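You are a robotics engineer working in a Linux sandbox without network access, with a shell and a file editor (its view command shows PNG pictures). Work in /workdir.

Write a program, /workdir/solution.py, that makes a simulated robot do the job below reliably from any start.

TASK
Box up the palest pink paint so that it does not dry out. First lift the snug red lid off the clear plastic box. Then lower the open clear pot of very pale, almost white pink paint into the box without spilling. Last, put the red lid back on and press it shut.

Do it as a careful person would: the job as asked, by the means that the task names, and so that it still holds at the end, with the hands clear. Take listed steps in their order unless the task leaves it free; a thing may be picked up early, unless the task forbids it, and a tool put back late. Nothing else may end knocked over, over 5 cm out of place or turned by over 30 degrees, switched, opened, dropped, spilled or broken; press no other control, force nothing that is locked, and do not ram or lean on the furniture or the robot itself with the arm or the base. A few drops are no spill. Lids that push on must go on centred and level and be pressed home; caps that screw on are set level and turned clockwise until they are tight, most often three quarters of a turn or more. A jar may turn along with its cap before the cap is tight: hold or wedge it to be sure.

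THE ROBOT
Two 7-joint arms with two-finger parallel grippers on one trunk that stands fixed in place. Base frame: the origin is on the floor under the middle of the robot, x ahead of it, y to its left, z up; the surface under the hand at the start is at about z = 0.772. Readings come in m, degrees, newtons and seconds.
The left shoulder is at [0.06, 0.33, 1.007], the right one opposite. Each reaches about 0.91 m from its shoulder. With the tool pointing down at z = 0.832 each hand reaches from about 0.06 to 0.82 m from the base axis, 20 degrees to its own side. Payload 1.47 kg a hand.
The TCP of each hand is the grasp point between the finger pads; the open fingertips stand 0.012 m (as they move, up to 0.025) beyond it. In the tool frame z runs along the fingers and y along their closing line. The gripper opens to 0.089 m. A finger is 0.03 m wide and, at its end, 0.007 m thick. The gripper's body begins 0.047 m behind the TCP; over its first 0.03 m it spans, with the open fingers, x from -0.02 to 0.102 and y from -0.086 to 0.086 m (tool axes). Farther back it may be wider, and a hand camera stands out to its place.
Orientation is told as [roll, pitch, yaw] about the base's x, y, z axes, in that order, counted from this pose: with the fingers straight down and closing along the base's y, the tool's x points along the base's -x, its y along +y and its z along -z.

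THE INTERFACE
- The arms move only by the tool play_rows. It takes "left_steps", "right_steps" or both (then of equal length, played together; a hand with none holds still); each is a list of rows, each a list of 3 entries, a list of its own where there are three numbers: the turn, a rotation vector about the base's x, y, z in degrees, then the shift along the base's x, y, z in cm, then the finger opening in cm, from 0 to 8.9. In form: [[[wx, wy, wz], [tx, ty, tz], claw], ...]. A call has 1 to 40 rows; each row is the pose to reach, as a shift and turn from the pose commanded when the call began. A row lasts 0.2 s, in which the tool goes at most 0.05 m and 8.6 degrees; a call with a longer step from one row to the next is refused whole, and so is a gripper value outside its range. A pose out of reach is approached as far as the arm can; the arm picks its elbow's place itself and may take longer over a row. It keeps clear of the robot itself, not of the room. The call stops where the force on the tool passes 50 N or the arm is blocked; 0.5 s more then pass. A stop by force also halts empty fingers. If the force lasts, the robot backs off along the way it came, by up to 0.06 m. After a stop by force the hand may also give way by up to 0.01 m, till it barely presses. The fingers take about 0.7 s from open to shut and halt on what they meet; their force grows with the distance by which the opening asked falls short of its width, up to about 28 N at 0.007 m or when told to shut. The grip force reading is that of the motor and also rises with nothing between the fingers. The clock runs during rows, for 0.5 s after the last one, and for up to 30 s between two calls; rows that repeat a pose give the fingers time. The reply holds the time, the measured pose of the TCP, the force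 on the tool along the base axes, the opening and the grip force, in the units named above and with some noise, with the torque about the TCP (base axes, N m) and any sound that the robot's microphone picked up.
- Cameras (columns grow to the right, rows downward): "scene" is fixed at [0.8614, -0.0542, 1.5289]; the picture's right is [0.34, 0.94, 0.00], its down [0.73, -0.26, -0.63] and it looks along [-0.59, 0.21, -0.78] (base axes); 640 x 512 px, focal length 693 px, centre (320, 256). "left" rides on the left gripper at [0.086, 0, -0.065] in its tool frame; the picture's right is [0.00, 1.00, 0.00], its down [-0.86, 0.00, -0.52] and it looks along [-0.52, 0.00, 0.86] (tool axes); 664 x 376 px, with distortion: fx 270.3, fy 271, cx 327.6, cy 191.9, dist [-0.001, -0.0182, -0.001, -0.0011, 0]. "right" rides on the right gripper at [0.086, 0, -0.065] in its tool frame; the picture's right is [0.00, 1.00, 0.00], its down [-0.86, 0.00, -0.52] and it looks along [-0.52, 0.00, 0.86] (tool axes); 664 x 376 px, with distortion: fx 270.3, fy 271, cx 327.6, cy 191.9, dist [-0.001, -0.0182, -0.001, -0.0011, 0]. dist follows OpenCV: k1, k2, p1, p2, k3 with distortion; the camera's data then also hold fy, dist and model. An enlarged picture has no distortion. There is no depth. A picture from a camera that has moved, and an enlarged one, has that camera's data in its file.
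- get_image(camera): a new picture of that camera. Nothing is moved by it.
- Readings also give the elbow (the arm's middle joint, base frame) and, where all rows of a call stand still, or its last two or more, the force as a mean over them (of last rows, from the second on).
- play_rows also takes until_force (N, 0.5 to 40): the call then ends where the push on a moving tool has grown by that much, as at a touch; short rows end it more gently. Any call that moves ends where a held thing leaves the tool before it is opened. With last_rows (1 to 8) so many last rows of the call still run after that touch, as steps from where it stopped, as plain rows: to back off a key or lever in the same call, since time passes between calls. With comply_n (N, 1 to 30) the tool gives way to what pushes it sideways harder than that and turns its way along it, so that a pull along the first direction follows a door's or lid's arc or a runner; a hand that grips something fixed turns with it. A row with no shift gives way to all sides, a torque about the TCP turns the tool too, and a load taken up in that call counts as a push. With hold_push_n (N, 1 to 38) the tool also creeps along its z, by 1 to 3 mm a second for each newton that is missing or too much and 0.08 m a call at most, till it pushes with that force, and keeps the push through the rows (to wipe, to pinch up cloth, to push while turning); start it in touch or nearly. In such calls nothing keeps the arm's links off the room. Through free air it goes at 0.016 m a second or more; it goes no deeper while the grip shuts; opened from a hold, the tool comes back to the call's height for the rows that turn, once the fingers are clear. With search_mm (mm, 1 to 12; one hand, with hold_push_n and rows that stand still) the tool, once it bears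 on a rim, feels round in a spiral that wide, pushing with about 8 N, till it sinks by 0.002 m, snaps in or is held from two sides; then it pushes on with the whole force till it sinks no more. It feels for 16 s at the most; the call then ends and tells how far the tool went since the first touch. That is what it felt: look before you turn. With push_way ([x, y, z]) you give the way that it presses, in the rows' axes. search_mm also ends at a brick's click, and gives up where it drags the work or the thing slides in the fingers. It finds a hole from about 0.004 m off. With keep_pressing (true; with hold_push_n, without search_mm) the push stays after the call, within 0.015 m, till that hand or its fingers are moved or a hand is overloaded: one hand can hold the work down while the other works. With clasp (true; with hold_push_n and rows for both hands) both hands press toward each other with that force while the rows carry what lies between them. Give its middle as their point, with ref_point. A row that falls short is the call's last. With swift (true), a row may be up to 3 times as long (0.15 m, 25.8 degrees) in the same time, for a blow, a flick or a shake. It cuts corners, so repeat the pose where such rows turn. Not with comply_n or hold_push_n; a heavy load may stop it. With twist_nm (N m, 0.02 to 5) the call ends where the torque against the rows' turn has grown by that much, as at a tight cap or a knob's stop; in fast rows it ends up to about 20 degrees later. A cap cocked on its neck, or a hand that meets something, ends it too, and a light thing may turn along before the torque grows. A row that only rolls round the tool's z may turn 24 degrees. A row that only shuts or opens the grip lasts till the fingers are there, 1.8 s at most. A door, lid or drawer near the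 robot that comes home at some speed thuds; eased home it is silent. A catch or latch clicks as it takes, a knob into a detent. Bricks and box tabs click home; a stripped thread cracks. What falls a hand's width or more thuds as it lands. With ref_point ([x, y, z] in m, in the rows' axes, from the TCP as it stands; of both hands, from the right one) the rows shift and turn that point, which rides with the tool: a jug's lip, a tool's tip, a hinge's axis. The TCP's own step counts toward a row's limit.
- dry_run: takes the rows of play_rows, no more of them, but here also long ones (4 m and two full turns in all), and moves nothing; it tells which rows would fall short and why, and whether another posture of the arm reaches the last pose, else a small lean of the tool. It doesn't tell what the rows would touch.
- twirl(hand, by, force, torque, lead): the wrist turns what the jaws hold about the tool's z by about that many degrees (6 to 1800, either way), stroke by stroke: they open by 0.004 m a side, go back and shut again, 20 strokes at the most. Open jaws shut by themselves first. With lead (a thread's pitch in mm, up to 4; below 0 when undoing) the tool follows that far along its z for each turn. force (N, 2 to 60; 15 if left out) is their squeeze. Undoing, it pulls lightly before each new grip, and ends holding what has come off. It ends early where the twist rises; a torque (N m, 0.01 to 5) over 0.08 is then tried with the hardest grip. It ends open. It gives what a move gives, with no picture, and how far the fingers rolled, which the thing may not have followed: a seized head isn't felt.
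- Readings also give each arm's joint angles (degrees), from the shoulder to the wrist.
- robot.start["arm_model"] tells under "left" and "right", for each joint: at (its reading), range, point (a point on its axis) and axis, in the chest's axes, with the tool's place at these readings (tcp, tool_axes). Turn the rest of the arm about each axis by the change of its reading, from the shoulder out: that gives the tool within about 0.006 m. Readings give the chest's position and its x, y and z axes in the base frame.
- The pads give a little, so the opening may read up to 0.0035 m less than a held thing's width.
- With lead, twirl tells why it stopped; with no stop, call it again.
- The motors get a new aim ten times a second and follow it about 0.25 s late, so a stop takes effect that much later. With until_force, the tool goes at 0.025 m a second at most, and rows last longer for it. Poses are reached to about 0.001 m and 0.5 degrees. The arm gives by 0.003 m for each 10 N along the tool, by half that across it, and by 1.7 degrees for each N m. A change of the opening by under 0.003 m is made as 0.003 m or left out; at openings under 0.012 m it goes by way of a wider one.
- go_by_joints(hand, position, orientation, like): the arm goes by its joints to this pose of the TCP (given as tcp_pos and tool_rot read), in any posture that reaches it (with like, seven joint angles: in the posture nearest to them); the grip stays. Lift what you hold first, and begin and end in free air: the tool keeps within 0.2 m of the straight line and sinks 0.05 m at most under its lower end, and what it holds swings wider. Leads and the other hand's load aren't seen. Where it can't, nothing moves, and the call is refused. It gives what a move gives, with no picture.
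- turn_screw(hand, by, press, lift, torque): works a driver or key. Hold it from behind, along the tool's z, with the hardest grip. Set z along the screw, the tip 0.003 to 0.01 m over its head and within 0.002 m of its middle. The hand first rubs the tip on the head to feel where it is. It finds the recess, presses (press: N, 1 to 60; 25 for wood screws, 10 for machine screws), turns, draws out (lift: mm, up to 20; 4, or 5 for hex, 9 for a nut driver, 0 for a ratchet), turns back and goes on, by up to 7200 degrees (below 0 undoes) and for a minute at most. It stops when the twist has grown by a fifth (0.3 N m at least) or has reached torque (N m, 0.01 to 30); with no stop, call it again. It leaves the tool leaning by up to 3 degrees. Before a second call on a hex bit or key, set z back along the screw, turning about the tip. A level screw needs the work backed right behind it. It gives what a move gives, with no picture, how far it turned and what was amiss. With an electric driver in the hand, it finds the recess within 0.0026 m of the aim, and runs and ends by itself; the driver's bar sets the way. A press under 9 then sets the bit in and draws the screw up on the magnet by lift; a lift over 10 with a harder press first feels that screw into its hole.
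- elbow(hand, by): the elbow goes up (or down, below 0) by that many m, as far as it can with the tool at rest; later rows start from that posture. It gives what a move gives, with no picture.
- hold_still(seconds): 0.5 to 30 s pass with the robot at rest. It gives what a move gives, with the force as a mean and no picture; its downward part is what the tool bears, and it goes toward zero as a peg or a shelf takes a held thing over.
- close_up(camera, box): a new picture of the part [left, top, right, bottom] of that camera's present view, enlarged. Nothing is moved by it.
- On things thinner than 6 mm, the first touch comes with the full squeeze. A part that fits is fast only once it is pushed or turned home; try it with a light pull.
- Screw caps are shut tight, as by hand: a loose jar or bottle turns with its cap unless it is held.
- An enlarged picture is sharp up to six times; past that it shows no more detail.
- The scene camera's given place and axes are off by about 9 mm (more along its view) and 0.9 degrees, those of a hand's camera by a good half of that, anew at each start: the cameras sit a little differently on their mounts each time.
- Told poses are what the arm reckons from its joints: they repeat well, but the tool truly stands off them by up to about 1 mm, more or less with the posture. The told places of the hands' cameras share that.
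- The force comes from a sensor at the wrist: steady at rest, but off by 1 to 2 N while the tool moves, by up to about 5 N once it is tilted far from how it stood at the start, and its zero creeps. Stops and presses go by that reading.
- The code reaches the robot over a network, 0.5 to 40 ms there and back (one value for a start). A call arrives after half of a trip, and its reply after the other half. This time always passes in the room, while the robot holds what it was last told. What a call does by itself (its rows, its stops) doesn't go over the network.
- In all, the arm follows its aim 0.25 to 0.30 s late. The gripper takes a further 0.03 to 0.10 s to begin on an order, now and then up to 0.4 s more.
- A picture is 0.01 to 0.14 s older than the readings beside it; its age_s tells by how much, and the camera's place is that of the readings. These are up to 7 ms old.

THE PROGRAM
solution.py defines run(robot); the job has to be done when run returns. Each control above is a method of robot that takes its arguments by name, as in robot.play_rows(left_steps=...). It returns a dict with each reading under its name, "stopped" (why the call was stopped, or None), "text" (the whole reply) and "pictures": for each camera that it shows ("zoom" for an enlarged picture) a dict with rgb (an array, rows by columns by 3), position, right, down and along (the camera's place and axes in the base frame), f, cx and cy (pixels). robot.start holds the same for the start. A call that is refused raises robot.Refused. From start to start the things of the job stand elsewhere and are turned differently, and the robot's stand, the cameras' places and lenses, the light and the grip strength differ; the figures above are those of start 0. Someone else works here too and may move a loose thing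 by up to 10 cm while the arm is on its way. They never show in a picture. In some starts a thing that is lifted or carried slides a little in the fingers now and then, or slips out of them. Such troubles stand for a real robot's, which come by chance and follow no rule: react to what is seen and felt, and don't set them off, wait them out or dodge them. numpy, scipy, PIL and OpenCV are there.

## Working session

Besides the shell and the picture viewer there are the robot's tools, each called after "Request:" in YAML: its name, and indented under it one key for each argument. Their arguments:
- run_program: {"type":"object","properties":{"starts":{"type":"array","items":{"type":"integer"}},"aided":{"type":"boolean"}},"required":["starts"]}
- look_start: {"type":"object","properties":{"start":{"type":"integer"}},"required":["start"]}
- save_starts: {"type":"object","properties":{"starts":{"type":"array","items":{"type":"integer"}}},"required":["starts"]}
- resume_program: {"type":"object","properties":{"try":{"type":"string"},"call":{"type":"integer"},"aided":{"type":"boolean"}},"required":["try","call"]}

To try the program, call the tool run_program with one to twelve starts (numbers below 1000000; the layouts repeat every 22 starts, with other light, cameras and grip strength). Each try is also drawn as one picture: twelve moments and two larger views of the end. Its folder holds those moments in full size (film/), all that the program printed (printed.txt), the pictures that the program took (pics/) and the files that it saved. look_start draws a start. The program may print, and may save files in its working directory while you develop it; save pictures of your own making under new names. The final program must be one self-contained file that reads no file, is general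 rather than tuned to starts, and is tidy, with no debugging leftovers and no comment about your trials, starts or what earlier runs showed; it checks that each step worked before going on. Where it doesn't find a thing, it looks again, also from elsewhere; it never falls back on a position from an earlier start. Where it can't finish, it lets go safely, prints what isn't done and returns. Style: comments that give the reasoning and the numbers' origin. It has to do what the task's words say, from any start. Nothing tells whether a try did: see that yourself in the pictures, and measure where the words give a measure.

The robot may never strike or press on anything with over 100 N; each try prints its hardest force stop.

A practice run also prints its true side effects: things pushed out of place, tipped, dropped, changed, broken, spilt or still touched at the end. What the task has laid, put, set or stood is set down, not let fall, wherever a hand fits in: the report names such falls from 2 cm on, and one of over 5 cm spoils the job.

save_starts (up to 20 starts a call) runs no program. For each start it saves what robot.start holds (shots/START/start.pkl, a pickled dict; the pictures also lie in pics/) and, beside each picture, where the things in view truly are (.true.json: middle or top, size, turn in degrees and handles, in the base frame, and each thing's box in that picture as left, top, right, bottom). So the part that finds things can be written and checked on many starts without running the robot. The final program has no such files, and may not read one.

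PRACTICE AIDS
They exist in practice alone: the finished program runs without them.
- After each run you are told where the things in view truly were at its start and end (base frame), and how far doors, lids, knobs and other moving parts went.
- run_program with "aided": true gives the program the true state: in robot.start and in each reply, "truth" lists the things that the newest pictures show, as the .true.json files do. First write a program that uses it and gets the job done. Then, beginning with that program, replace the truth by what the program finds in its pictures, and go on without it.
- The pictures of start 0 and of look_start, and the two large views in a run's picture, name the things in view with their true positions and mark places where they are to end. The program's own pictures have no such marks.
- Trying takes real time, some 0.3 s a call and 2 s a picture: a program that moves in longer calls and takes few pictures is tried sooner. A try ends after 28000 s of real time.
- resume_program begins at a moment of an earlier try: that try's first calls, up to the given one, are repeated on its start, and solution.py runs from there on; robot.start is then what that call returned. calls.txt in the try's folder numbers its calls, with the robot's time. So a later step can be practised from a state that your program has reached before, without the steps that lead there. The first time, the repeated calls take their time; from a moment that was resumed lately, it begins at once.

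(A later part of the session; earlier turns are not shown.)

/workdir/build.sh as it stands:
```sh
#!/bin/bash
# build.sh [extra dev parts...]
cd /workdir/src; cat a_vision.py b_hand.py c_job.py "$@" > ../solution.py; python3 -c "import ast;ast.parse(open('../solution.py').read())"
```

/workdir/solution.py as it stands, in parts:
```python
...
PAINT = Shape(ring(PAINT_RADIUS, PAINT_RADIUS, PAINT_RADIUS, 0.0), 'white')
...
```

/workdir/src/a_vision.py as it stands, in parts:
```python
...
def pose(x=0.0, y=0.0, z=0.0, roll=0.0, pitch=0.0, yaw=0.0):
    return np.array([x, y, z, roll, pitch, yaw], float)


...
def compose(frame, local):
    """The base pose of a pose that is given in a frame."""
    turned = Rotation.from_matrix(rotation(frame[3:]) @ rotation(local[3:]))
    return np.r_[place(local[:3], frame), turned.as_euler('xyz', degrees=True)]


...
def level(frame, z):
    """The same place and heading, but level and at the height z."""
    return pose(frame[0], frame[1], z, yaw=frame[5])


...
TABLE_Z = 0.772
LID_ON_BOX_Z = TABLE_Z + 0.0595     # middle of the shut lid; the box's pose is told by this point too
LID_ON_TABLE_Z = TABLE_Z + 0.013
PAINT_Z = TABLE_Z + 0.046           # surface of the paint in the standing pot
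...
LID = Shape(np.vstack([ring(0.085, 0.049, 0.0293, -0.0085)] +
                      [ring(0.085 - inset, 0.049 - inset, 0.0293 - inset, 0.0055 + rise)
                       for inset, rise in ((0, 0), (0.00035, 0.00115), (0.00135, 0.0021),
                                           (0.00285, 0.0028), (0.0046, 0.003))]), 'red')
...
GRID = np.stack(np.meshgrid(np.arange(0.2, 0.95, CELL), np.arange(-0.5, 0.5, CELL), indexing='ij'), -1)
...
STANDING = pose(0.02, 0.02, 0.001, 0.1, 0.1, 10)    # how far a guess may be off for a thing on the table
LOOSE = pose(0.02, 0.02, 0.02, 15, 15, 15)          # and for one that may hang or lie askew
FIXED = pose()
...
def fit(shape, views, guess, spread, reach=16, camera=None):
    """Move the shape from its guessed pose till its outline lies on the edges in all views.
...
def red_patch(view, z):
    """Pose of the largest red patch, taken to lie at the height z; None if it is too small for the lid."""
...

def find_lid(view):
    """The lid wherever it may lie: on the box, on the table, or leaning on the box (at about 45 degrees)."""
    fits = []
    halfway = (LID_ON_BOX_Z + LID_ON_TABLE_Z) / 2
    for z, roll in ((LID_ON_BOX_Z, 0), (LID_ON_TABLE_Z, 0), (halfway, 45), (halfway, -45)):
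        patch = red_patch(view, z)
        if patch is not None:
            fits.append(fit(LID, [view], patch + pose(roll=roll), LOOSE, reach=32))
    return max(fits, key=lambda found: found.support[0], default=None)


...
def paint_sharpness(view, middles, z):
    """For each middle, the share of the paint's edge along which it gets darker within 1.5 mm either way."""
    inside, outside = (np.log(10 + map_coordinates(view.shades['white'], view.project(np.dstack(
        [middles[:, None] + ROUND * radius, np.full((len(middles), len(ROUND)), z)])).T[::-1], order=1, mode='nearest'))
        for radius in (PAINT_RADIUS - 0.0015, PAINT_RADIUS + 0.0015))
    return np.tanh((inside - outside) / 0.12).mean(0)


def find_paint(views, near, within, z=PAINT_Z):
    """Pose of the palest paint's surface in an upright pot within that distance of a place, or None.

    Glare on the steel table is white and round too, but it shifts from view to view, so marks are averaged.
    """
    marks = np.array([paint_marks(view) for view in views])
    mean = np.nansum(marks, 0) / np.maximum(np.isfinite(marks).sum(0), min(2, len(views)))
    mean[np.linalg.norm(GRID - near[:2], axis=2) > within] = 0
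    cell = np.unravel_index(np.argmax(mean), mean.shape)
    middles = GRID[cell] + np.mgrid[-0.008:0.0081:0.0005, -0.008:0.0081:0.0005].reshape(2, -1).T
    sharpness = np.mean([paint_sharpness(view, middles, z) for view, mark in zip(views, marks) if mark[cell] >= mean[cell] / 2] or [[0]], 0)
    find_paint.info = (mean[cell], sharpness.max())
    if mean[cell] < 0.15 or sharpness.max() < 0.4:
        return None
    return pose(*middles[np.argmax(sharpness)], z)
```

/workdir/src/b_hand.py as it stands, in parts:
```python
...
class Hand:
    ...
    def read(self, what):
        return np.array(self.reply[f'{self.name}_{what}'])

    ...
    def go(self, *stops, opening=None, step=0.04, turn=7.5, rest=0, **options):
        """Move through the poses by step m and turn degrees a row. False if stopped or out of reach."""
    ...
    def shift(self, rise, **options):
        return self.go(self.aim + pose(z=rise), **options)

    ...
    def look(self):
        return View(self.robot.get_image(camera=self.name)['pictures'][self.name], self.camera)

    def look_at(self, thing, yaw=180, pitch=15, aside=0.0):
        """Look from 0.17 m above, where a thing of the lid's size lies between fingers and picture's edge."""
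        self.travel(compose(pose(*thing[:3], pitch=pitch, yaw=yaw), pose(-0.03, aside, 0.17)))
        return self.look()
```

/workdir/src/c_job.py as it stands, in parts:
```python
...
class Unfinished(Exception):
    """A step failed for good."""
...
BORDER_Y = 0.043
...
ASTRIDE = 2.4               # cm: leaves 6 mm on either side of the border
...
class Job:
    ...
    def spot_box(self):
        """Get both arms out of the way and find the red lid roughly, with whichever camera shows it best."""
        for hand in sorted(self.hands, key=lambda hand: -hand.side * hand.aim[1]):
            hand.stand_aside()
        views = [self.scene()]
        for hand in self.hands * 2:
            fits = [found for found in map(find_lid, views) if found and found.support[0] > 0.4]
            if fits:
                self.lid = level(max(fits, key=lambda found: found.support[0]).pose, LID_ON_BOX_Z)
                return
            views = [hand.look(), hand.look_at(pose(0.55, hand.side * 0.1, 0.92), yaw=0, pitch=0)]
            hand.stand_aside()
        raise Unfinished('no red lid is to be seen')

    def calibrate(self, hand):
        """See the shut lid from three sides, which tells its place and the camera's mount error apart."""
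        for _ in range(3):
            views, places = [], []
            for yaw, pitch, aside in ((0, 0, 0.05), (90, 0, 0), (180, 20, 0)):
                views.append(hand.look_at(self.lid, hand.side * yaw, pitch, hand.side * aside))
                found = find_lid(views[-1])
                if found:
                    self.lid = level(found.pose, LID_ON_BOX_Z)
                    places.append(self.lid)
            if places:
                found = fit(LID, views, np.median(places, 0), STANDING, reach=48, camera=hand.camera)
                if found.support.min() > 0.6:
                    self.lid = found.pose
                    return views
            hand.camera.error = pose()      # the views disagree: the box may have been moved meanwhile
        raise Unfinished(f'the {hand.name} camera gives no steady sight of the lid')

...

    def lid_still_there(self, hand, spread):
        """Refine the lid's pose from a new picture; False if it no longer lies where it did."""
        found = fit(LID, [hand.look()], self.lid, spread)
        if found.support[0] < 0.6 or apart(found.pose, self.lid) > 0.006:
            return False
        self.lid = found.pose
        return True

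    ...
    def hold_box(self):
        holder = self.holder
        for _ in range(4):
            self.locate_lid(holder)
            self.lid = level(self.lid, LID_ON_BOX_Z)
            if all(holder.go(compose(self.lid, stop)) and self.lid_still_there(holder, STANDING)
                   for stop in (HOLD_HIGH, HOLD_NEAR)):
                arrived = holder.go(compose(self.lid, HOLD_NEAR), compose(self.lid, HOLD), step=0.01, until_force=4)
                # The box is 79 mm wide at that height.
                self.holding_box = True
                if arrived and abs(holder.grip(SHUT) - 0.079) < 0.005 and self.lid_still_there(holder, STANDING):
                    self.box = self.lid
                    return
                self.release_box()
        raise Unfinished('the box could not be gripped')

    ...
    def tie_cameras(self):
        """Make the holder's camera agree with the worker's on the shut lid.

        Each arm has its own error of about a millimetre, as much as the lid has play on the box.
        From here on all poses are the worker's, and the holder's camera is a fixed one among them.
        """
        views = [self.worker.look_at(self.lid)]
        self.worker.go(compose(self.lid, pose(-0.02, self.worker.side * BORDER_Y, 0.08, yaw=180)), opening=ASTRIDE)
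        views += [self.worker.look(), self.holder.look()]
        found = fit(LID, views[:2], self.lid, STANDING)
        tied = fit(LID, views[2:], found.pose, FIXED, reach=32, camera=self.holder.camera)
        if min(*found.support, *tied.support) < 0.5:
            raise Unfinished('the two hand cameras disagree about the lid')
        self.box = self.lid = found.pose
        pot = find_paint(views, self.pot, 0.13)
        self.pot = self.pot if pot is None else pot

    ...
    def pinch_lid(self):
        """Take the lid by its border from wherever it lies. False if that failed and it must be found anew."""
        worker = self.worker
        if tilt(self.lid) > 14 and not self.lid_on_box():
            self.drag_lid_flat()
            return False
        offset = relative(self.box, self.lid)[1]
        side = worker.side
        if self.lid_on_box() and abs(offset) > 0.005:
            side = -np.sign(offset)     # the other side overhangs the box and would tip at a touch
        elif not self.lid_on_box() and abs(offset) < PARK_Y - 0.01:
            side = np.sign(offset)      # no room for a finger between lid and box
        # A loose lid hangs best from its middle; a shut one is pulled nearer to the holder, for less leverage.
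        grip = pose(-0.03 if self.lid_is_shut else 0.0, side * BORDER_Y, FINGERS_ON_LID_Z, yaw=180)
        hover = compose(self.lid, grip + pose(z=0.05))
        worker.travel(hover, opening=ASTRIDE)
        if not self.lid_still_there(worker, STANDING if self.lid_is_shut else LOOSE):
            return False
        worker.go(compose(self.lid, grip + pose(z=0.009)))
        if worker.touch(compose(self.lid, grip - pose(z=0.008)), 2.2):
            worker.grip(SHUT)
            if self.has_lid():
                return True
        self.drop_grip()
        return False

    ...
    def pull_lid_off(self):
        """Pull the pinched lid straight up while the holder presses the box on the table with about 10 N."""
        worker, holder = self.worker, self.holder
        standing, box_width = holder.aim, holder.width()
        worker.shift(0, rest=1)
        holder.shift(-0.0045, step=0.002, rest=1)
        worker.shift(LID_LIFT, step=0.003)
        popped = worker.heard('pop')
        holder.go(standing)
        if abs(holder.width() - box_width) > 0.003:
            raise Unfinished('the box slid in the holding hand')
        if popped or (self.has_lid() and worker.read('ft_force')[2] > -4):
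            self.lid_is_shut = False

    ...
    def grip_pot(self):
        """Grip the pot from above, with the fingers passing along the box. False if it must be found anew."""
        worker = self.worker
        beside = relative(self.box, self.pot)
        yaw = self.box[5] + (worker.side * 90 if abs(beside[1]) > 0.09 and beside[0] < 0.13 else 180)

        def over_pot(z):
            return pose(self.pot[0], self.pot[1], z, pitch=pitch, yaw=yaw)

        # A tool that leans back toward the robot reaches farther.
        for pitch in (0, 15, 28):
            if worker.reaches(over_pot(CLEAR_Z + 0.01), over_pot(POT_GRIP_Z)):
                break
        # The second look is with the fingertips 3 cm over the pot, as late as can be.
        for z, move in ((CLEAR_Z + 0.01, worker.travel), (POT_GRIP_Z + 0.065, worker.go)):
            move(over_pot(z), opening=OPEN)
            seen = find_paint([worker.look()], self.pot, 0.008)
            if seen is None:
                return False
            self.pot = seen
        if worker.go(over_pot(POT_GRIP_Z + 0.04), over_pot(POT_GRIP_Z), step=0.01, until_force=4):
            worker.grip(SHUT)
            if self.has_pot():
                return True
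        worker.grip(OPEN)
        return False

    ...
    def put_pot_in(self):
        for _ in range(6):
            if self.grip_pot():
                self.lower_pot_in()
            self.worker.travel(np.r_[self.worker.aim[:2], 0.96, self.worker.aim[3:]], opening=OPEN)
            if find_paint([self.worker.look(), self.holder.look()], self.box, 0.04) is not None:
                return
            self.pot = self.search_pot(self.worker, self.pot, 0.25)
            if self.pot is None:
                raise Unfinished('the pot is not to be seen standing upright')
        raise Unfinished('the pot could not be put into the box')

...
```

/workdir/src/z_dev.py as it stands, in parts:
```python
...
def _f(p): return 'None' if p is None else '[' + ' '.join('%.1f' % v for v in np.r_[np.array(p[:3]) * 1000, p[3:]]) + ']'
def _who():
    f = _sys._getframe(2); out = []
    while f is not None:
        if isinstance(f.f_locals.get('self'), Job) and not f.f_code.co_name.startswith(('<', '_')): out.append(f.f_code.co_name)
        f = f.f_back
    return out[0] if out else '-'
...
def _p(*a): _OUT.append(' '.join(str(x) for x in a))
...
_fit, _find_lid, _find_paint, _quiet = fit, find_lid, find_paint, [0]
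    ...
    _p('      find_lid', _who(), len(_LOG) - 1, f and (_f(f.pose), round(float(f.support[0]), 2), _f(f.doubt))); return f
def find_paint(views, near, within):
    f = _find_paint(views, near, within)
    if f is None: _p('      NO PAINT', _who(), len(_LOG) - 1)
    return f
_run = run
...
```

```bash
cd /workdir/src && python3 - <<'E'
s=open('a_vision.py').read()
a=s.index("    middles = GRID[cell] + np.mgrid")
s=s[:a]+'''    if mean[cell] < 0.12:
        return None
    middles = GRID[cell] + np.mgrid[-0.008:0.0081:0.0005, -0.008:0.0081:0.0005].reshape(2, -1).T
    sharpness = [paint_sharpness(view, middles, z) for view in views]
    # Paint has a crisp edge nearly all round; a patch of glare fades out.
    sights = [middles[np.argmax(sharp)] for sharp in sharpness if sharp.max() > 0.7]
    return pose(*np.median(sights, 0), z) if sights else None
'''
a=s.index("def find_lid"); b=s.index("ROUND =")
s=s[:a]+'''# Heights and rolls at which the lid can come to rest: on the box, on the table, or leaning on the box.
ON_BOX = ((LID_ON_BOX_Z, 0),)
ANYHOW = ON_BOX + ((LID_ON_TABLE_Z, 0), (TABLE_Z + 0.04, 45), (TABLE_Z + 0.04, -45))


def find_lid(view, lies=ANYHOW):
    """The best fit of the lid to the red patch in the view, or None if there is no such patch."""
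    patches = [(red_patch(view, z), roll) for z, roll in lies]
    fits = [fit(LID, [view], patch + pose(roll=roll), LOOSE, reach=32) for patch, roll in patches if patch is not None]
    return max(fits, key=lambda found: found.support[0], default=None)


'''+s[b:]
open('a_vision.py','w').write(s)

s=open('b_hand.py').read()
s=s.replace("pose(-0.03, aside, 0.17)","pose(-0.02, aside, 0.17)")
open('b_hand.py','w').write(s)

s=open('c_job.py').read()
s=s.replace("""            fits = [found for found in map(find_lid, views) if found and found.support[0] > 0.4]
            if fits:
                self.lid = level(max(fits, key=lambda found: found.support[0]).pose, LID_ON_BOX_Z)
                return
""","""            for view in views:
                found = find_lid(view, ON_BOX)
                if found and found.support[0] > 0.3:
                    self.lid = red_patch(view, LID_ON_BOX_Z)
                    return
""")
s=s.replace("found = find_lid(views[-1])","found = find_lid(views[-1], ON_BOX)")
s=s.replace('''    def lid_still_there(self, hand, spread):
        """Refine the lid's pose from a new picture; False if it no longer lies where it did."""
        found = fit(LID, [hand.look()], self.lid, spread)
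''','''    def lid_still_there(self, hand):
        """Refine the lid's pose from a new picture; False if it no longer lies where it did."""
        if self.lid_is_shut:
            found = fit(LID, [hand.look()], level(self.lid, LID_ON_BOX_Z), STANDING)
        else:
            found = fit(LID, [hand.look()], self.lid, LOOSE)
''')
s=s.replace("self.lid_still_there(holder, STANDING)","self.lid_still_there(holder)").replace("self.lid_still_there(worker, STANDING if self.lid_is_shut else LOOSE)","self.lid_still_there(worker)")
a=s.index("        views = [self.worker.look_at(self.lid)]"); b=s.index("        self.box = self.lid = found.pose")
s=s[:a]+'''        worker = self.worker
        views = [worker.look_at(self.lid)]
        # Nearly the pose in which the lid will be brought back, and it shows the whole lid.
        worker.go(compose(self.lid, pose(0, worker.side * BORDER_Y, 0.07, yaw=180)), opening=ASTRIDE)
        views += [worker.look(), self.holder.look()]
        found = fit(LID, views[1:2], level(self.lid, LID_ON_BOX_Z), STANDING, reach=32)
        tied = fit(LID, views[2:], found.pose, FIXED, reach=32, camera=self.holder.camera)
        if min(found.support[0], tied.support[0]) < 0.5:
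            raise Unfinished('the two hand cameras disagree about the lid')
'''+s[b:]
s=s.replace("""        worker.shift(0, rest=1)
        holder.shift(-0.0045, step=0.002, rest=1)
""","""        idle = holder.read('ft_force')[2]
        holder.shift(-0.004, step=0.002, rest=1)
        holder.shift(-0.0005 * np.clip(12 - (holder.read('ft_force')[2] - idle), 0, 10), step=0.002, rest=1)
""").replace("with about 10 N","with 12 N")
s=s.replace("find_paint([self.worker.look(), self.holder.look()], self.box, 0.04)","find_paint([self.worker.look(), self.holder.look()], self.box, 0.04, PAINT_Z + 0.004)")
s=s.replace("find_paint([worker.look()], self.pot, 0.008)","find_paint([worker.look()], self.pot, 0.006)")
open('c_job.py','w').write(s)
s=open('z_dev.py').read()
s=s.replace("""def find_lid(view):
    _quiet[0] = 1; f = _find_lid(view)""","""def find_lid(view, *a):
    _quiet[0] = 1; f = _find_lid(view, *a)""")
s=s.replace("""def find_paint(views, near, within):
    f = _find_paint(views, near, within)
    if f is None: _p('      NO PAINT', _who(), len(_LOG) - 1)
""","""def find_paint(views, *a):
    f = _find_paint(views, *a)
    _p('      paint', _who(), len(_LOG) - 1, _f(f))
""")
open('z_dev.py','w').write(s)
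E
../build.sh z_dev.py
```

```text
(no output)
```

Request:
run_program:
  starts: [0,1,2,5,6,7,12,15,16,20]
  aided: true

```text
start 0: the program ran to its end; ended at 139 s after 120 calls; force stops 0; side effects: none; picture: runs/021_start0/film.png
truly, at the start (base frame, m): odds box middle [0.48, 0.05, 0.802], turned 0.0 degrees; pot of pale pink paint middle [0.59, 0.218, 0.799], turned 125.0 degrees; lid middle [0.48, 0.05, 0.831], turned 0.0 degrees; rinse jar middle [0.71, -0.245, 0.822], turned -90.0 degrees; pot of violet paint middle [0.727, 0.005, 0.799], turned -143.0 degrees; finished canvas middle [0.52, 0.48, 0.756], turned -99.0 degrees; pot of violet paint middle [0.721, 0.169, 0.799], turned -139.0 degrees; pot of violet paint middle [0.808, -0.083, 0.799], turned 28.0 degrees; pot of violet paint middle [0.781, 0.112, 0.855], turned -121.0 degrees; pot of purple paint middle [0.803, 0.008, 0.799], turned -141.0 degrees
truly, at the end (base frame, m): odds box middle [0.48, 0.05, 0.802], turned 0.0 degrees; lid middle [0.48, 0.05, 0.831], turned 0.0 degrees; finished canvas middle [0.52, 0.48, 0.756], turned -99.0 degrees; pot of cobalt paint middle [0.681, 0.486, 0.775], turned -131.0 degrees; pot of violet paint middle [0.721, 0.169, 0.799], turned -139.0 degrees; pot of violet paint middle [0.727, 0.005, 0.799], turned -143.0 degrees; pot of cobalt paint middle [0.767, 0.401, 0.775], turned -141.0 degrees; pot of cobalt paint middle [0.763, 0.487, 0.775], turned -109.0 degrees; pot of violet paint middle [0.781, 0.112, 0.855], turned -121.0 degrees; pot of violet paint middle [0.798, 0.186, 0.799], turned -137.0 degrees; pot lid middle [0.781, 0.111, 0.822], turned -125.0 degrees; cup of sky blue paint middle [0.749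, 0.583, 0.775], turned -126.0 degrees; pot of violet paint middle [0.781, 0.111, 0.799], turned -125.0 degrees
Done: the pot is in the box and the lid is shut.
t 139.2

start 1: the program ran to its end; ended at 134 s after 112 calls; force stops 0; side effects: none; picture: runs/021_start1/film.png
truly, at the start (base frame, m): odds box middle [0.53, -0.05, 0.802], turned 0.0 degrees; pot of pale pink paint middle [0.661, -0.171, 0.799], turned -147.0 degrees; lid middle [0.53, -0.05, 0.831], turned 0.0 degrees; finished canvas middle [0.57, 0.38, 0.756], turned -99.0 degrees; pot of violet paint middle [0.771, 0.069, 0.799], turned -139.0 degrees; rinse jar middle [0.76, -0.345, 0.822], turned -90.0 degrees
truly, at the end (base frame, m): odds box middle [0.53, -0.05, 0.802], turned 0.0 degrees; pot of pale pink paint middle [0.544, -0.051, 0.803], turned -143.0 degrees; lid middle [0.53, -0.05, 0.831], turned 0.0 degrees; rinse jar middle [0.76, -0.345, 0.822], turned -90.0 degrees; pot of violet paint middle [0.777, -0.095, 0.799], turned -143.0 degrees; pot of violet paint middle [0.771, 0.069, 0.799], turned -139.0 degrees; canvas middle [0.785, -0.5, 0.78], turned -88.0 degrees; pot of violet paint middle [0.831, 0.012, 0.855], turned -121.0 degrees; pot lid middle [0.831, 0.011, 0.822], turned -125.0 degrees; pot of violet paint middle [0.831, 0.011, 0.799], turned -125.0 degrees
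Done: the pot is in the box and the lid is shut.
t 134.2

start 2: the program ran to its end; ended at 153 s after 121 calls; force stops 0; side effects: none; picture: runs/021_start2/film.png
truly, at the start (base frame, m): odds box middle [0.53, -0.05, 0.802], turned 0.0 degrees; pot of pale pink paint middle [0.679, -0.132, 0.799], turned 1.0 degrees; lid middle [0.53, -0.05, 0.831], turned 0.0 degrees; finished canvas middle [0.57, 0.38, 0.756], turned -99.0 degrees; pot of violet paint middle [0.771, 0.069, 0.799], turned -139.0 degrees
truly, at the end (base frame, m): odds box middle [0.531, -0.051, 0.802], turned 1.0 degrees; lid middle [0.531, -0.051, 0.831], turned 1.0 degrees; rinse jar middle [0.76, -0.345, 0.822], turned -90.0 degrees; pot of violet paint middle [0.777, -0.095, 0.799], turned -143.0 degrees; pot of violet paint middle [0.771, 0.069, 0.799], turned -139.0 degrees; canvas middle [0.785, -0.5, 0.78], turned -88.0 degrees; pot of violet paint middle [0.831, 0.012, 0.855], turned -121.0 degrees; pot lid middle [0.831, 0.011, 0.822], turned -125.0 degrees; pot of violet paint middle [0.831, 0.011, 0.799], turned -125.0 degrees
Done: the pot is in the box and the lid is shut.
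t 152.6

start 5: the program ran to its end; ended at 131 s after 102 calls; force stops 0; side effects: none; picture: runs/021_start5/film.png
truly, at the start (base frame, m): odds box middle [0.53, 0.0, 0.802], turned 0.0 degrees; pot of pale pink paint middle [0.67, -0.013, 0.799], turned 1.0 degrees; lid middle [0.53, 0.0, 0.831], turned 0.0 degrees
truly, at the end (base frame, m): odds box middle [0.53, -0.001, 0.802], turned 0.0 degrees; lid middle [0.53, -0.001, 0.831], turned 0.0 degrees; rinse jar middle [0.76, -0.295, 0.822], turned -90.0 degrees; pot of violet paint middle [0.777, -0.045, 0.799], turned -143.0 degrees; pot of violet paint middle [0.771, 0.119, 0.799], turned -139.0 degrees; canvas middle [0.785, -0.45, 0.78], turned -88.0 degrees; pot of violet paint middle [0.831, 0.062, 0.855], turned -121.0 degrees; pot lid middle [0.831, 0.061, 0.822], turned -125.0 degrees; pot of violet paint middle [0.831, 0.061, 0.799], turned -125.0 degrees
Done: the pot is in the box and the lid is shut.
t 131.3

start 6: the program ran to its end; ended at 81 s after 60 calls; force stops 0; side effects: none; picture: runs/021_start6/film.png
truly, at the start (base frame, m): odds box middle [0.48, -0.05, 0.802], turned 0.0 degrees; pot of pale pink paint middle [0.558, 0.06, 0.799], turned 139.0 degrees; lid middle [0.48, -0.05, 0.831], turned 0.0 degrees
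truly, at the end (base frame, m): odds box middle [0.48, -0.05, 0.802], turned 0.0 degrees; pot of pale pink paint middle [0.558, 0.06, 0.799], turned 139.0 degrees; lid middle [0.48, -0.05, 0.831], turned 0.0 degrees; finished canvas middle [0.52, 0.38, 0.756], turned -99.0 degrees; pot of cobalt paint middle [0.681, 0.386, 0.775], turned -131.0 degrees; pot of cobalt paint middle [0.763, 0.387, 0.775], turned -109.0 degrees; pot of cobalt paint middle [0.767, 0.301, 0.775], turned -141.0 degrees; cup of sky blue paint middle [0.749, 0.483, 0.775], turned -126.0 degrees; sheet of paper middle [0.5, 0.64, 0.748], its own corners [[0.421, 0.741, 0.748], [0.432, 0.531, 0.749], [0.58, 0.539, 0.748], [0.569, 0.749, 0.748]], 100% lying open; cup of sky blue paint middle [0.808, 0.568, 0.831], turned -121.0 degrees; cup of sky blue paint middle [0.824, 0.472, 0.775], turned -124.0 degrees; pot of violet paint middle [0.727, -0.095, 0.799], turned -143.0 degrees; pot of violet paint middle [0.721, 0.069, 0.799], turned -139.0 degrees; cup lid middle [0.808, 0.568, 0.801], turned 49.0 degrees
Stopped: the box could not be gripped. Not done: hold the box; find the lid with the other hand; lift the lid off; lower the pot into the box; put the lid on and press it shut.
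t 80.6

start 7: the program ran to its end; ended at 82 s after 64 calls; force stops 0; side effects: none; picture: runs/021_start7/film.png
truly, at the start (base frame, m): odds box middle [0.48, 0.0, 0.802], turned 0.0 degrees; pot of pale pink paint middle [0.573, 0.203, 0.799], turned -14.0 degrees; lid middle [0.48, 0.0, 0.831], turned 0.0 degrees; finished canvas middle [0.52, 0.43, 0.756], turned -99.0 degrees; pot of violet paint middle [0.721, 0.119, 0.799], turned -139.0 degrees; pot of violet paint middle [0.781, 0.062, 0.855], turned -121.0 degrees
truly, at the end (base frame, m): odds box middle [0.48, -0.001, 0.802], turned 0.0 degrees; pot of pale pink paint middle [0.573, 0.203, 0.799], turned -14.0 degrees; lid middle [0.482, 0.137, 0.785], turned -2.0 degrees; rinse jar middle [0.71, -0.295, 0.822], turned -90.0 degrees; canvas middle [0.735, -0.45, 0.78], turned -88.0 degrees; pot of violet paint middle [0.727, -0.045, 0.799], turned -143.0 degrees; pot of violet paint middle [0.721, 0.119, 0.799], turned -139.0 degrees; pot of violet paint middle [0.781, 0.062, 0.855], turned -121.0 degrees; pot lid middle [0.781, 0.061, 0.822], turned -125.0 degrees; pot of violet paint middle [0.781, 0.061, 0.799], turned -125.0 degrees; canvas middle [0.735, -0.63, 0.78], turned -93.0 degrees
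Stopped: the pot is not to be seen standing upright. Not done: lower the pot into the box; put the lid on and press it shut.
t 81.9

start 12: the program ran to its end; ended at 132 s after 110 calls; force stops 0; side effects: none; picture: runs/021_start12/film.png
truly, at the start (base frame, m): odds box middle [0.58, 0.0, 0.802], turned 0.0 degrees; pot of pale pink paint middle [0.713, 0.162, 0.799], turned -23.0 degrees; lid middle [0.58, 0.0, 0.831], turned 0.0 degrees
truly, at the end (base frame, m): odds box middle [0.58, -0.001, 0.802], turned 0.0 degrees; lid middle [0.58, -0.001, 0.831], turned 0.0 degrees; finished canvas middle [0.62, 0.43, 0.756], turned -99.0 degrees; pot of violet paint middle [0.827, -0.045, 0.799], turned -143.0 degrees; pot of violet paint middle [0.821, 0.119, 0.799], turned -139.0 degrees; pot of cobalt paint middle [0.781, 0.436, 0.775], turned -131.0 degrees; pot of violet paint middle [0.881, 0.062, 0.855], turned -121.0 degrees; pot lid middle [0.881, 0.061, 0.822], turned -125.0 degrees; pot of violet paint middle [0.881, 0.061, 0.799], turned -125.0 degrees
Done: the pot is in the box and the lid is shut.
t 132.0

start 15: the program ran to its end; ended at 129 s after 103 calls; force stops 0; side effects: none; picture: runs/021_start15/film.png
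truly, at the start (base frame, m): odds box middle [0.48, 0.0, 0.802], turned 0.0 degrees; pot of pale pink paint middle [0.507, 0.123, 0.799], turned 113.0 degrees; lid middle [0.48, 0.0, 0.831], turned 0.0 degrees
truly, at the end (base frame, m): odds box middle [0.481, 0.001, 0.802], turned 0.0 degrees; lid middle [0.481, 0.001, 0.831], turned 0.0 degrees; finished canvas middle [0.52, 0.43, 0.756], turned -99.0 degrees; pot of cobalt paint middle [0.681, 0.436, 0.775], turned -131.0 degrees; pot of cobalt paint middle [0.767, 0.352, 0.775], turned -141.0 degrees; pot of violet paint middle [0.727, -0.045, 0.799], turned -143.0 degrees; pot of cobalt paint middle [0.763, 0.437, 0.775], turned -109.0 degrees; pot of violet paint middle [0.721, 0.119, 0.799], turned -139.0 degrees; cup of sky blue paint middle [0.749, 0.533, 0.775], turned -126.0 degrees; pot of violet paint middle [0.781, 0.062, 0.855], turned -121.0 degrees; pot lid middle [0.781, 0.061, 0.822], turned -125.0 degrees; pot of violet paint middle [0.781, 0.061, 0.799], turned -125.0 degrees; sheet of paper middle [0.5, 0.69, 0.748], its own corners [[0.421, 0.791, 0.748], [0.432, 0.581, 0.749], [0.579, 0.589, 0.748], [0.568, 0.799, 0.748]], 100% lying open
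Done: the pot is in the box and the lid is shut.
t 129.2

start 16: the program ran to its end; ended at 134 s after 110 calls; force stops 0; side effects: none; picture: runs/021_start16/film.png
truly, at the start (base frame, m): odds box middle [0.53, -0.05, 0.802], turned 0.0 degrees; pot of pale pink paint middle [0.669, 0.058, 0.799], turned 93.0 degrees; lid middle [0.53, -0.05, 0.831], turned 0.0 degrees
truly, at the end (base frame, m): odds box middle [0.53, -0.05, 0.802], turned 0.0 degrees; lid middle [0.53, -0.05, 0.831], turned 0.0 degrees; finished canvas middle [0.57, 0.38, 0.756], turned -99.0 degrees; pot of cobalt paint middle [0.731, 0.386, 0.775], turned -131.0 degrees; pot of violet paint middle [0.777, -0.095, 0.799], turned -143.0 degrees; pot of violet paint middle [0.771, 0.069, 0.799], turned -139.0 degrees; sheet of paper middle [0.55, 0.64, 0.748], its own corners [[0.471, 0.741, 0.748], [0.482, 0.531, 0.749], [0.63, 0.539, 0.748], [0.619, 0.749, 0.748]], 100% lying open; pot of cobalt paint middle [0.813, 0.387, 0.775], turned -109.0 degrees; cup of sky blue paint middle [0.799, 0.483, 0.775], turned -126.0 degrees; pot of cobalt paint middle [0.817, 0.301, 0.775], turned -141.0 degrees; pot of violet paint middle [0.831, 0.012, 0.855], turned -121.0 degrees; pot lid middle [0.831, 0.011, 0.822], turned -125.0 degrees; pot of violet paint middle [0.831, 0.011, 0.799], turned -125.0 degrees
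Done: the pot is in the box and the lid is shut.
t 134.3

start 20: the program ran to its end; ended at 214 s after 141 calls; force stops 0; side effects: none; picture: runs/021_start20/film.png
truly, at the start (base frame, m): odds box middle [0.58, 0.05, 0.802], turned 0.0 degrees; pot of pale pink paint middle [0.723, -0.071, 0.799], turned -159.0 degrees; lid middle [0.58, 0.05, 0.831], turned 0.0 degrees
truly, at the end (base frame, m): odds box middle [0.58, 0.05, 0.802], turned 0.0 degrees; pot of pale pink paint middle [0.591, 0.051, 0.803], turned -75.0 degrees; lid middle [0.584, 0.125, 0.811], turned -2.0 degrees; pot of violet paint middle [0.827, 0.005, 0.799], turned -143.0 degrees; pot of violet paint middle [0.821, 0.169, 0.799], turned -139.0 degrees; rinse jar middle [0.81, -0.245, 0.822], turned -90.0 degrees; pot of violet paint middle [0.881, 0.112, 0.855], turned -121.0 degrees; canvas middle [0.835, -0.4, 0.78], turned -88.0 degrees; pot lid middle [0.881, 0.111, 0.822], turned -125.0 degrees; pot of violet paint middle [0.881, 0.111, 0.799], turned -125.0 degrees
Stopped: the lid would not snap shut. Not done: put the lid on and press it shut.
t 214.1
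```

```bash
cd /workdir; sed -n '22,60p' runs/021_start6/trace.txt | cut -c1-170; echo ------; sed -n '4,24p' runs/021_start7/trace.txt | cut -c1-170;  grep -n "paint" runs/021_start7/trace.txt
```

```text
 18  29.4 calibrate r [484.2 -26.5 1001.7 -0.1 -0.5 -90.0] F [0.0, 0.2, 0.0] w 0.0887    
      find_lid calibrate 7 ('[482.2 -52.0 826.5 1.6 0.1 -0.4]', 1.0, '[0.3 0.2 0.4 0.5 0.5 0.3]')
 20  32.7 calibrate r [442.0 -51.7 998.5 0.1 19.7 -179.9] F [0.3, 0.9, 0.2] w 0.0887    
      find_lid calibrate 8 ('[480.1 -49.6 826.1 1.0 -1.0 -0.4]', 1.0, '[0.3 0.2 0.3 1.3 0.7 0.1]')
      fit calibrate 8 LID [480.9 -48.2 833.7 0.0 0.0 -0.1] vs guess [-1.2 1.5 2.2 0.0 0.0 0.3] [1.   0.99 1.  ] cam [-2.2 -4.3 -8.4 -1.1 0.2 -0.2]
 22  33.6 survey r [442.0 -51.3 999.9 0.1 19.8 -179.9] F [0.3, 0.8, 0.1] w 0.0887    
 23  37.0 survey r [500.1 -360.2 1050.3 0.2 -0.1 -90.1] F [-0.1, 0.3, 0.0] w 0.0887    [2.4, -7.7, -5.9, 111.6, -0.8, 75.8, -93.2]
      paint survey 8 [560.3 60.5 818.0 0.0 0.0 0.0]
 24  40.8 locate_lid r [456.2 -47.9 1002.5 -0.2 15.2 180.0] F [0.3, 0.4, 0.2] w 0.0887    
      find_lid locate_lid 9 ('[480.6 -47.7 833.2 0.9 0.0 -0.1]', 1.0, '[0.2 0.1 0.4 1.2 0.6 0.2]')
 26  43.2 hold_box r [360.3 -47.7 919.4 0.1 68.3 179.9] F [0.8, 1.9, 0.3] w 0.0887    
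      fit lid_still_there 10 LID [480.4 -47.7 832.5 0.0 0.0 -0.1] vs guess [-0.3 -0.1 1.0 0.0 0.0 0.0] [0.99] 
 28  45.1 hold_box r [368.5 -47.4 818.4 0.1 68.3 -179.6] F [0.8, 2.1, 0.5] w 0.0887    
      fit lid_still_there 11 LID [480.5 -47.9 832.1 -0.0 0.1 -0.1] vs guess [0.1 -0.2 0.6 -0.0 0.1 -0.0] [1.] 
 30  46.1 hold_box r [368.6 -47.6 818.7 0.2 68.2 -179.6] F [0.7, 2.0, 0.3] w 0.0887  SHORT [-26.6, -75.6, 112.0, 160.7, 6.3, -7.2, 97.0]  
 31  47.0 release_box r [368.6 -47.5 818.7 0.2 68.2 -179.6] F [0.8, 1.9, 0.5] w 0.0887    
 32  49.4 release_box r [307.9 -48.3 939.7 0.1 67.9 -179.6] F [0.7, 1.8, 0.4] w 0.0887    
 33  51.5 locate_lid r [455.7 -47.7 1000.8 0.3 14.7 -179.8] F [-0.2, 0.7, 0.4] w 0.0887    
      find_lid locate_lid 12 ('[481.0 -47.6 834.0 1.1 -0.2 -0.1]', 1.0, '[0.2 0.1 0.4 1.2 0.6 0.2]')
 35  54.0 hold_box r [360.8 -48.3 919.7 0.2 67.9 180.0] F [0.7, 1.9, 0.3] w 0.0887    
      fit lid_still_there 13 LID [480.2 -47.8 832.2 -0.0 0.0 -0.1] vs guess [-0.8 -0.2 0.7 -0.0 0.0 -0.0] [1.] 
 37  55.2 hold_box r [367.9 -47.3 818.3 0.1 68.0 179.9] F [0.5, 2.1, 0.5] w 0.0887    
      fit lid_still_there 14 LID [480.2 -48.1 832.3 0.0 0.1 -0.1] vs guess [0.1 -0.3 0.8 0.0 0.1 -0.0] [1.] 
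 39  56.2 hold_box r [368.0 -47.8 818.9 0.2 67.8 -180.0] F [0.6, 1.8, 0.4] w 0.0887  SHORT [-26.6, -75.0, 111.0, 160.6, 3.4, -6.6, 98.9]  
 40  57.1 release_box r [368.0 -47.7 818.9 0.2 67.8 -180.0] F [0.6, 1.9, 0.3] w 0.0887    
 41  59.5 release_box r [308.5 -48.1 940.1 0.1 67.8 -180.0] F [0.8, 1.9, 0.1] w 0.0887    
 42  61.6 locate_lid r [454.7 -47.4 1001.8 0.0 14.6 -179.9] F [0.1, 0.8, 0.3] w 0.0887    
      find_lid locate_lid 15 ('[481.3 -47.0 834.4 1.0 -0.1 -0.1]', 1.0, '[0.2 0.1 0.4 1.2 0.6 0.2]')
 44  63.9 hold_box r [361.5 -47.9 919.1 -0.6 67.9 179.5] F [0.7, 2.0, 0.2] w 0.0887    
      fit lid_still_there 16 LID [480.3 -48.4 832.0 -0.0 0.0 -0.2] vs guess [-1.0 -1.4 0.5 -0.0 0.0 -0.1] [1.] 
 46  65.6 hold_box r [368.0 -48.2 817.7 -0.5 67.8 179.6] F [0.8, 1.9, 0.4] w 0.0887    
      fit lid_still_there 17 LID [480.7 -48.1 832.5 0.0 0.1 -0.1] vs guess [0.3 0.3 1.0 0.0 0.1 0.1] [1.] 
 48  66.6 hold_box r [368.5 -48.4 819.1 -0.5 67.7 179.6] F [0.7, 2.0, 0.4] w 0.0887  SHORT [-26.8, -74.9, 112.4, 160.8, 8.8, -7.3, 94.8]  
 49  67.5 release_box r [368.5 -48.3 819.1 -0.5 67.7 179.6] F [0.7, 1.9, 0.4] w 0.0887    
 50  69.8 release_box r [309.2 -48.8 940.0 -0.6 67.7 179.5] F [0.7, 1.9, 0.0] w 0.0887    
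 51  72.0 locate_lid r [456.0 -47.1 1001.6 0.1 15.0 -179.9] F [-0.1, 1.2, 0.7] w 0.0887    
      find_lid locate_lid 18 ('[480.9 -46.7 834.7 1.1 -0.2 -0.0]', 1.0, '[0.2 0.1 0.4 1.2 0.6 0.1]')
 53  74.4 hold_box r [361.5 -46.6 919.7 0.3 68.0 -179.8] F [0.7, 2.0, 0.3] w 0.0887    
      fit lid_still_there 19 LID [480.3 -47.5 832.3 0.0 0.0 -0.1] vs guess [-0.6 -0.8 0.8 0.0 0.0 -0.1] [1.] 
------
  1   2.4 spot_box l [499.8 360.0 1049.4 0.0 0.0 90.2] F [-0.2, 0.1, 0.1] w 0.0888    [3.3, -7.5, -6.7, 111.5, -0.9, 76.0, -93.0]
  2   4.2 spot_box r [499.7 -360.4 1050.0 -0.1 -0.1 -90.3] F [-0.2, 0.0, 0.0] w 0.0888    [3.3, -7.5, -6.7, 111.5, -1.0, 76.1, -92.9]
      find_lid spot_box 0 ('[480.6 -7.3 833.0 -0.0 0.2 -0.4]', 0.89, '[0.5 1.9 1.9 0.4 0.6 0.8]')
  4   7.5 calibrate l [459.5 44.7 1002.3 0.3 0.0 -0.2] F [-0.4, 0.1, -0.2] w 0.0888    
      find_lid calibrate 1 ('[474.0 -5.6 842.3 0.4 0.9 0.1]', 1.0, '[0.2 0.2 0.4 0.8 0.4 0.2]')
  6  10.5 calibrate l [474.0 -26.0 1002.1 0.4 -0.2 89.9] F [-0.2, -0.1, 0.1] w 0.0888    
      find_lid calibrate 2 ('[485.3 -7.5 843.2 -1.1 0.1 0.0]', 1.0, '[0.3 0.1 0.3 0.5 0.5 0.3]')
  8  13.7 calibrate l [446.2 -7.8 998.4 0.0 20.3 -180.0] F [-0.1, -0.4, -0.2] w 0.0888    
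      find_lid calibrate 3 ('[483.4 3.8 845.7 -0.4 -1.2 -0.0]', 1.0, '[0.3 0.1 0.3 1.1 0.6 0.1]')
      fit calibrate 3 LID [480.8 -0.7 832.8 0.0 0.0 0.4] vs guess [-2.6 4.8 1.3 0.0 0.0 0.4] [1. 1. 1.] cam [5.9 -3.9 12.3 -1.0 -0.3 -0.5]
 10  14.7 survey l [446.2 -7.6 1000.8 0.0 20.3 179.9] F [0.0, -0.2, -0.1] w 0.0888    
 11  18.3 survey l [500.2 360.2 1050.3 -0.1 0.2 90.2] F [0.0, -0.1, 0.0] w 0.0888    [6.6, -7.6, -9.9, 111.4, -1.2, 76.0, -92.7]
 12  21.4 calibrate r [460.9 -50.5 1002.9 -0.1 0.1 0.1] F [-0.2, 0.0, 0.2] w 0.0888    
      find_lid calibrate 4 ('[483.7 7.7 826.9 0.3 0.3 0.8]', 1.0, '[0.3 0.2 0.5 0.8 0.4 0.2]')
 14  24.4 calibrate r [483.5 28.3 1001.3 0.2 0.0 -89.9] F [0.1, 0.1, 0.8] w 0.0888    
      find_lid calibrate 5 ('[489.1 -4.9 826.5 -0.2 -0.3 0.5]', 0.99, '[0.3 0.2 0.4 0.5 0.5 0.3]')
 16  27.6 calibrate r [449.9 -4.7 998.0 0.1 20.2 -179.8] F [0.1, 0.4, 0.1] w 0.0888    
      find_lid calibrate 6 ('[479.3 -9.6 826.5 -0.2 0.9 0.4]', 1.0, '[0.3 0.2 0.4 1.3 0.7 0.1]')
      fit calibrate 6 LID [480.5 -1.0 832.3 0.0 0.0 -0.1] vs guess [-3.2 4.0 0.8 0.0 0.0 -0.6] [1.   0.99 1.  ] cam [-6.5 -0.7 -6.6 -0.1 -0.5 0.5]
 18  28.6 survey r [450.1 -4.5 1000.2 0.1 20.2 -179.6] F [0.1, 0.2, 0.0] w 0.0888    
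 19  32.2 survey r [499.7 -360.1 1050.5 0.0 -0.1 -90.0] F [0.1, 0.1, 0.3] w 0.0888    [8.4, -7.7, -11.4, 111.4, -1.7, 76.1, -92.6]
25:      paint survey 6 [908.0 -204.5 818.0 0.0 0.0 0.0]
39:      paint tie_cameras 13 None
58:      paint grip_pot 17 None
60:      paint put_pot_in 19 None
63:      paint search_pot 21 None
```

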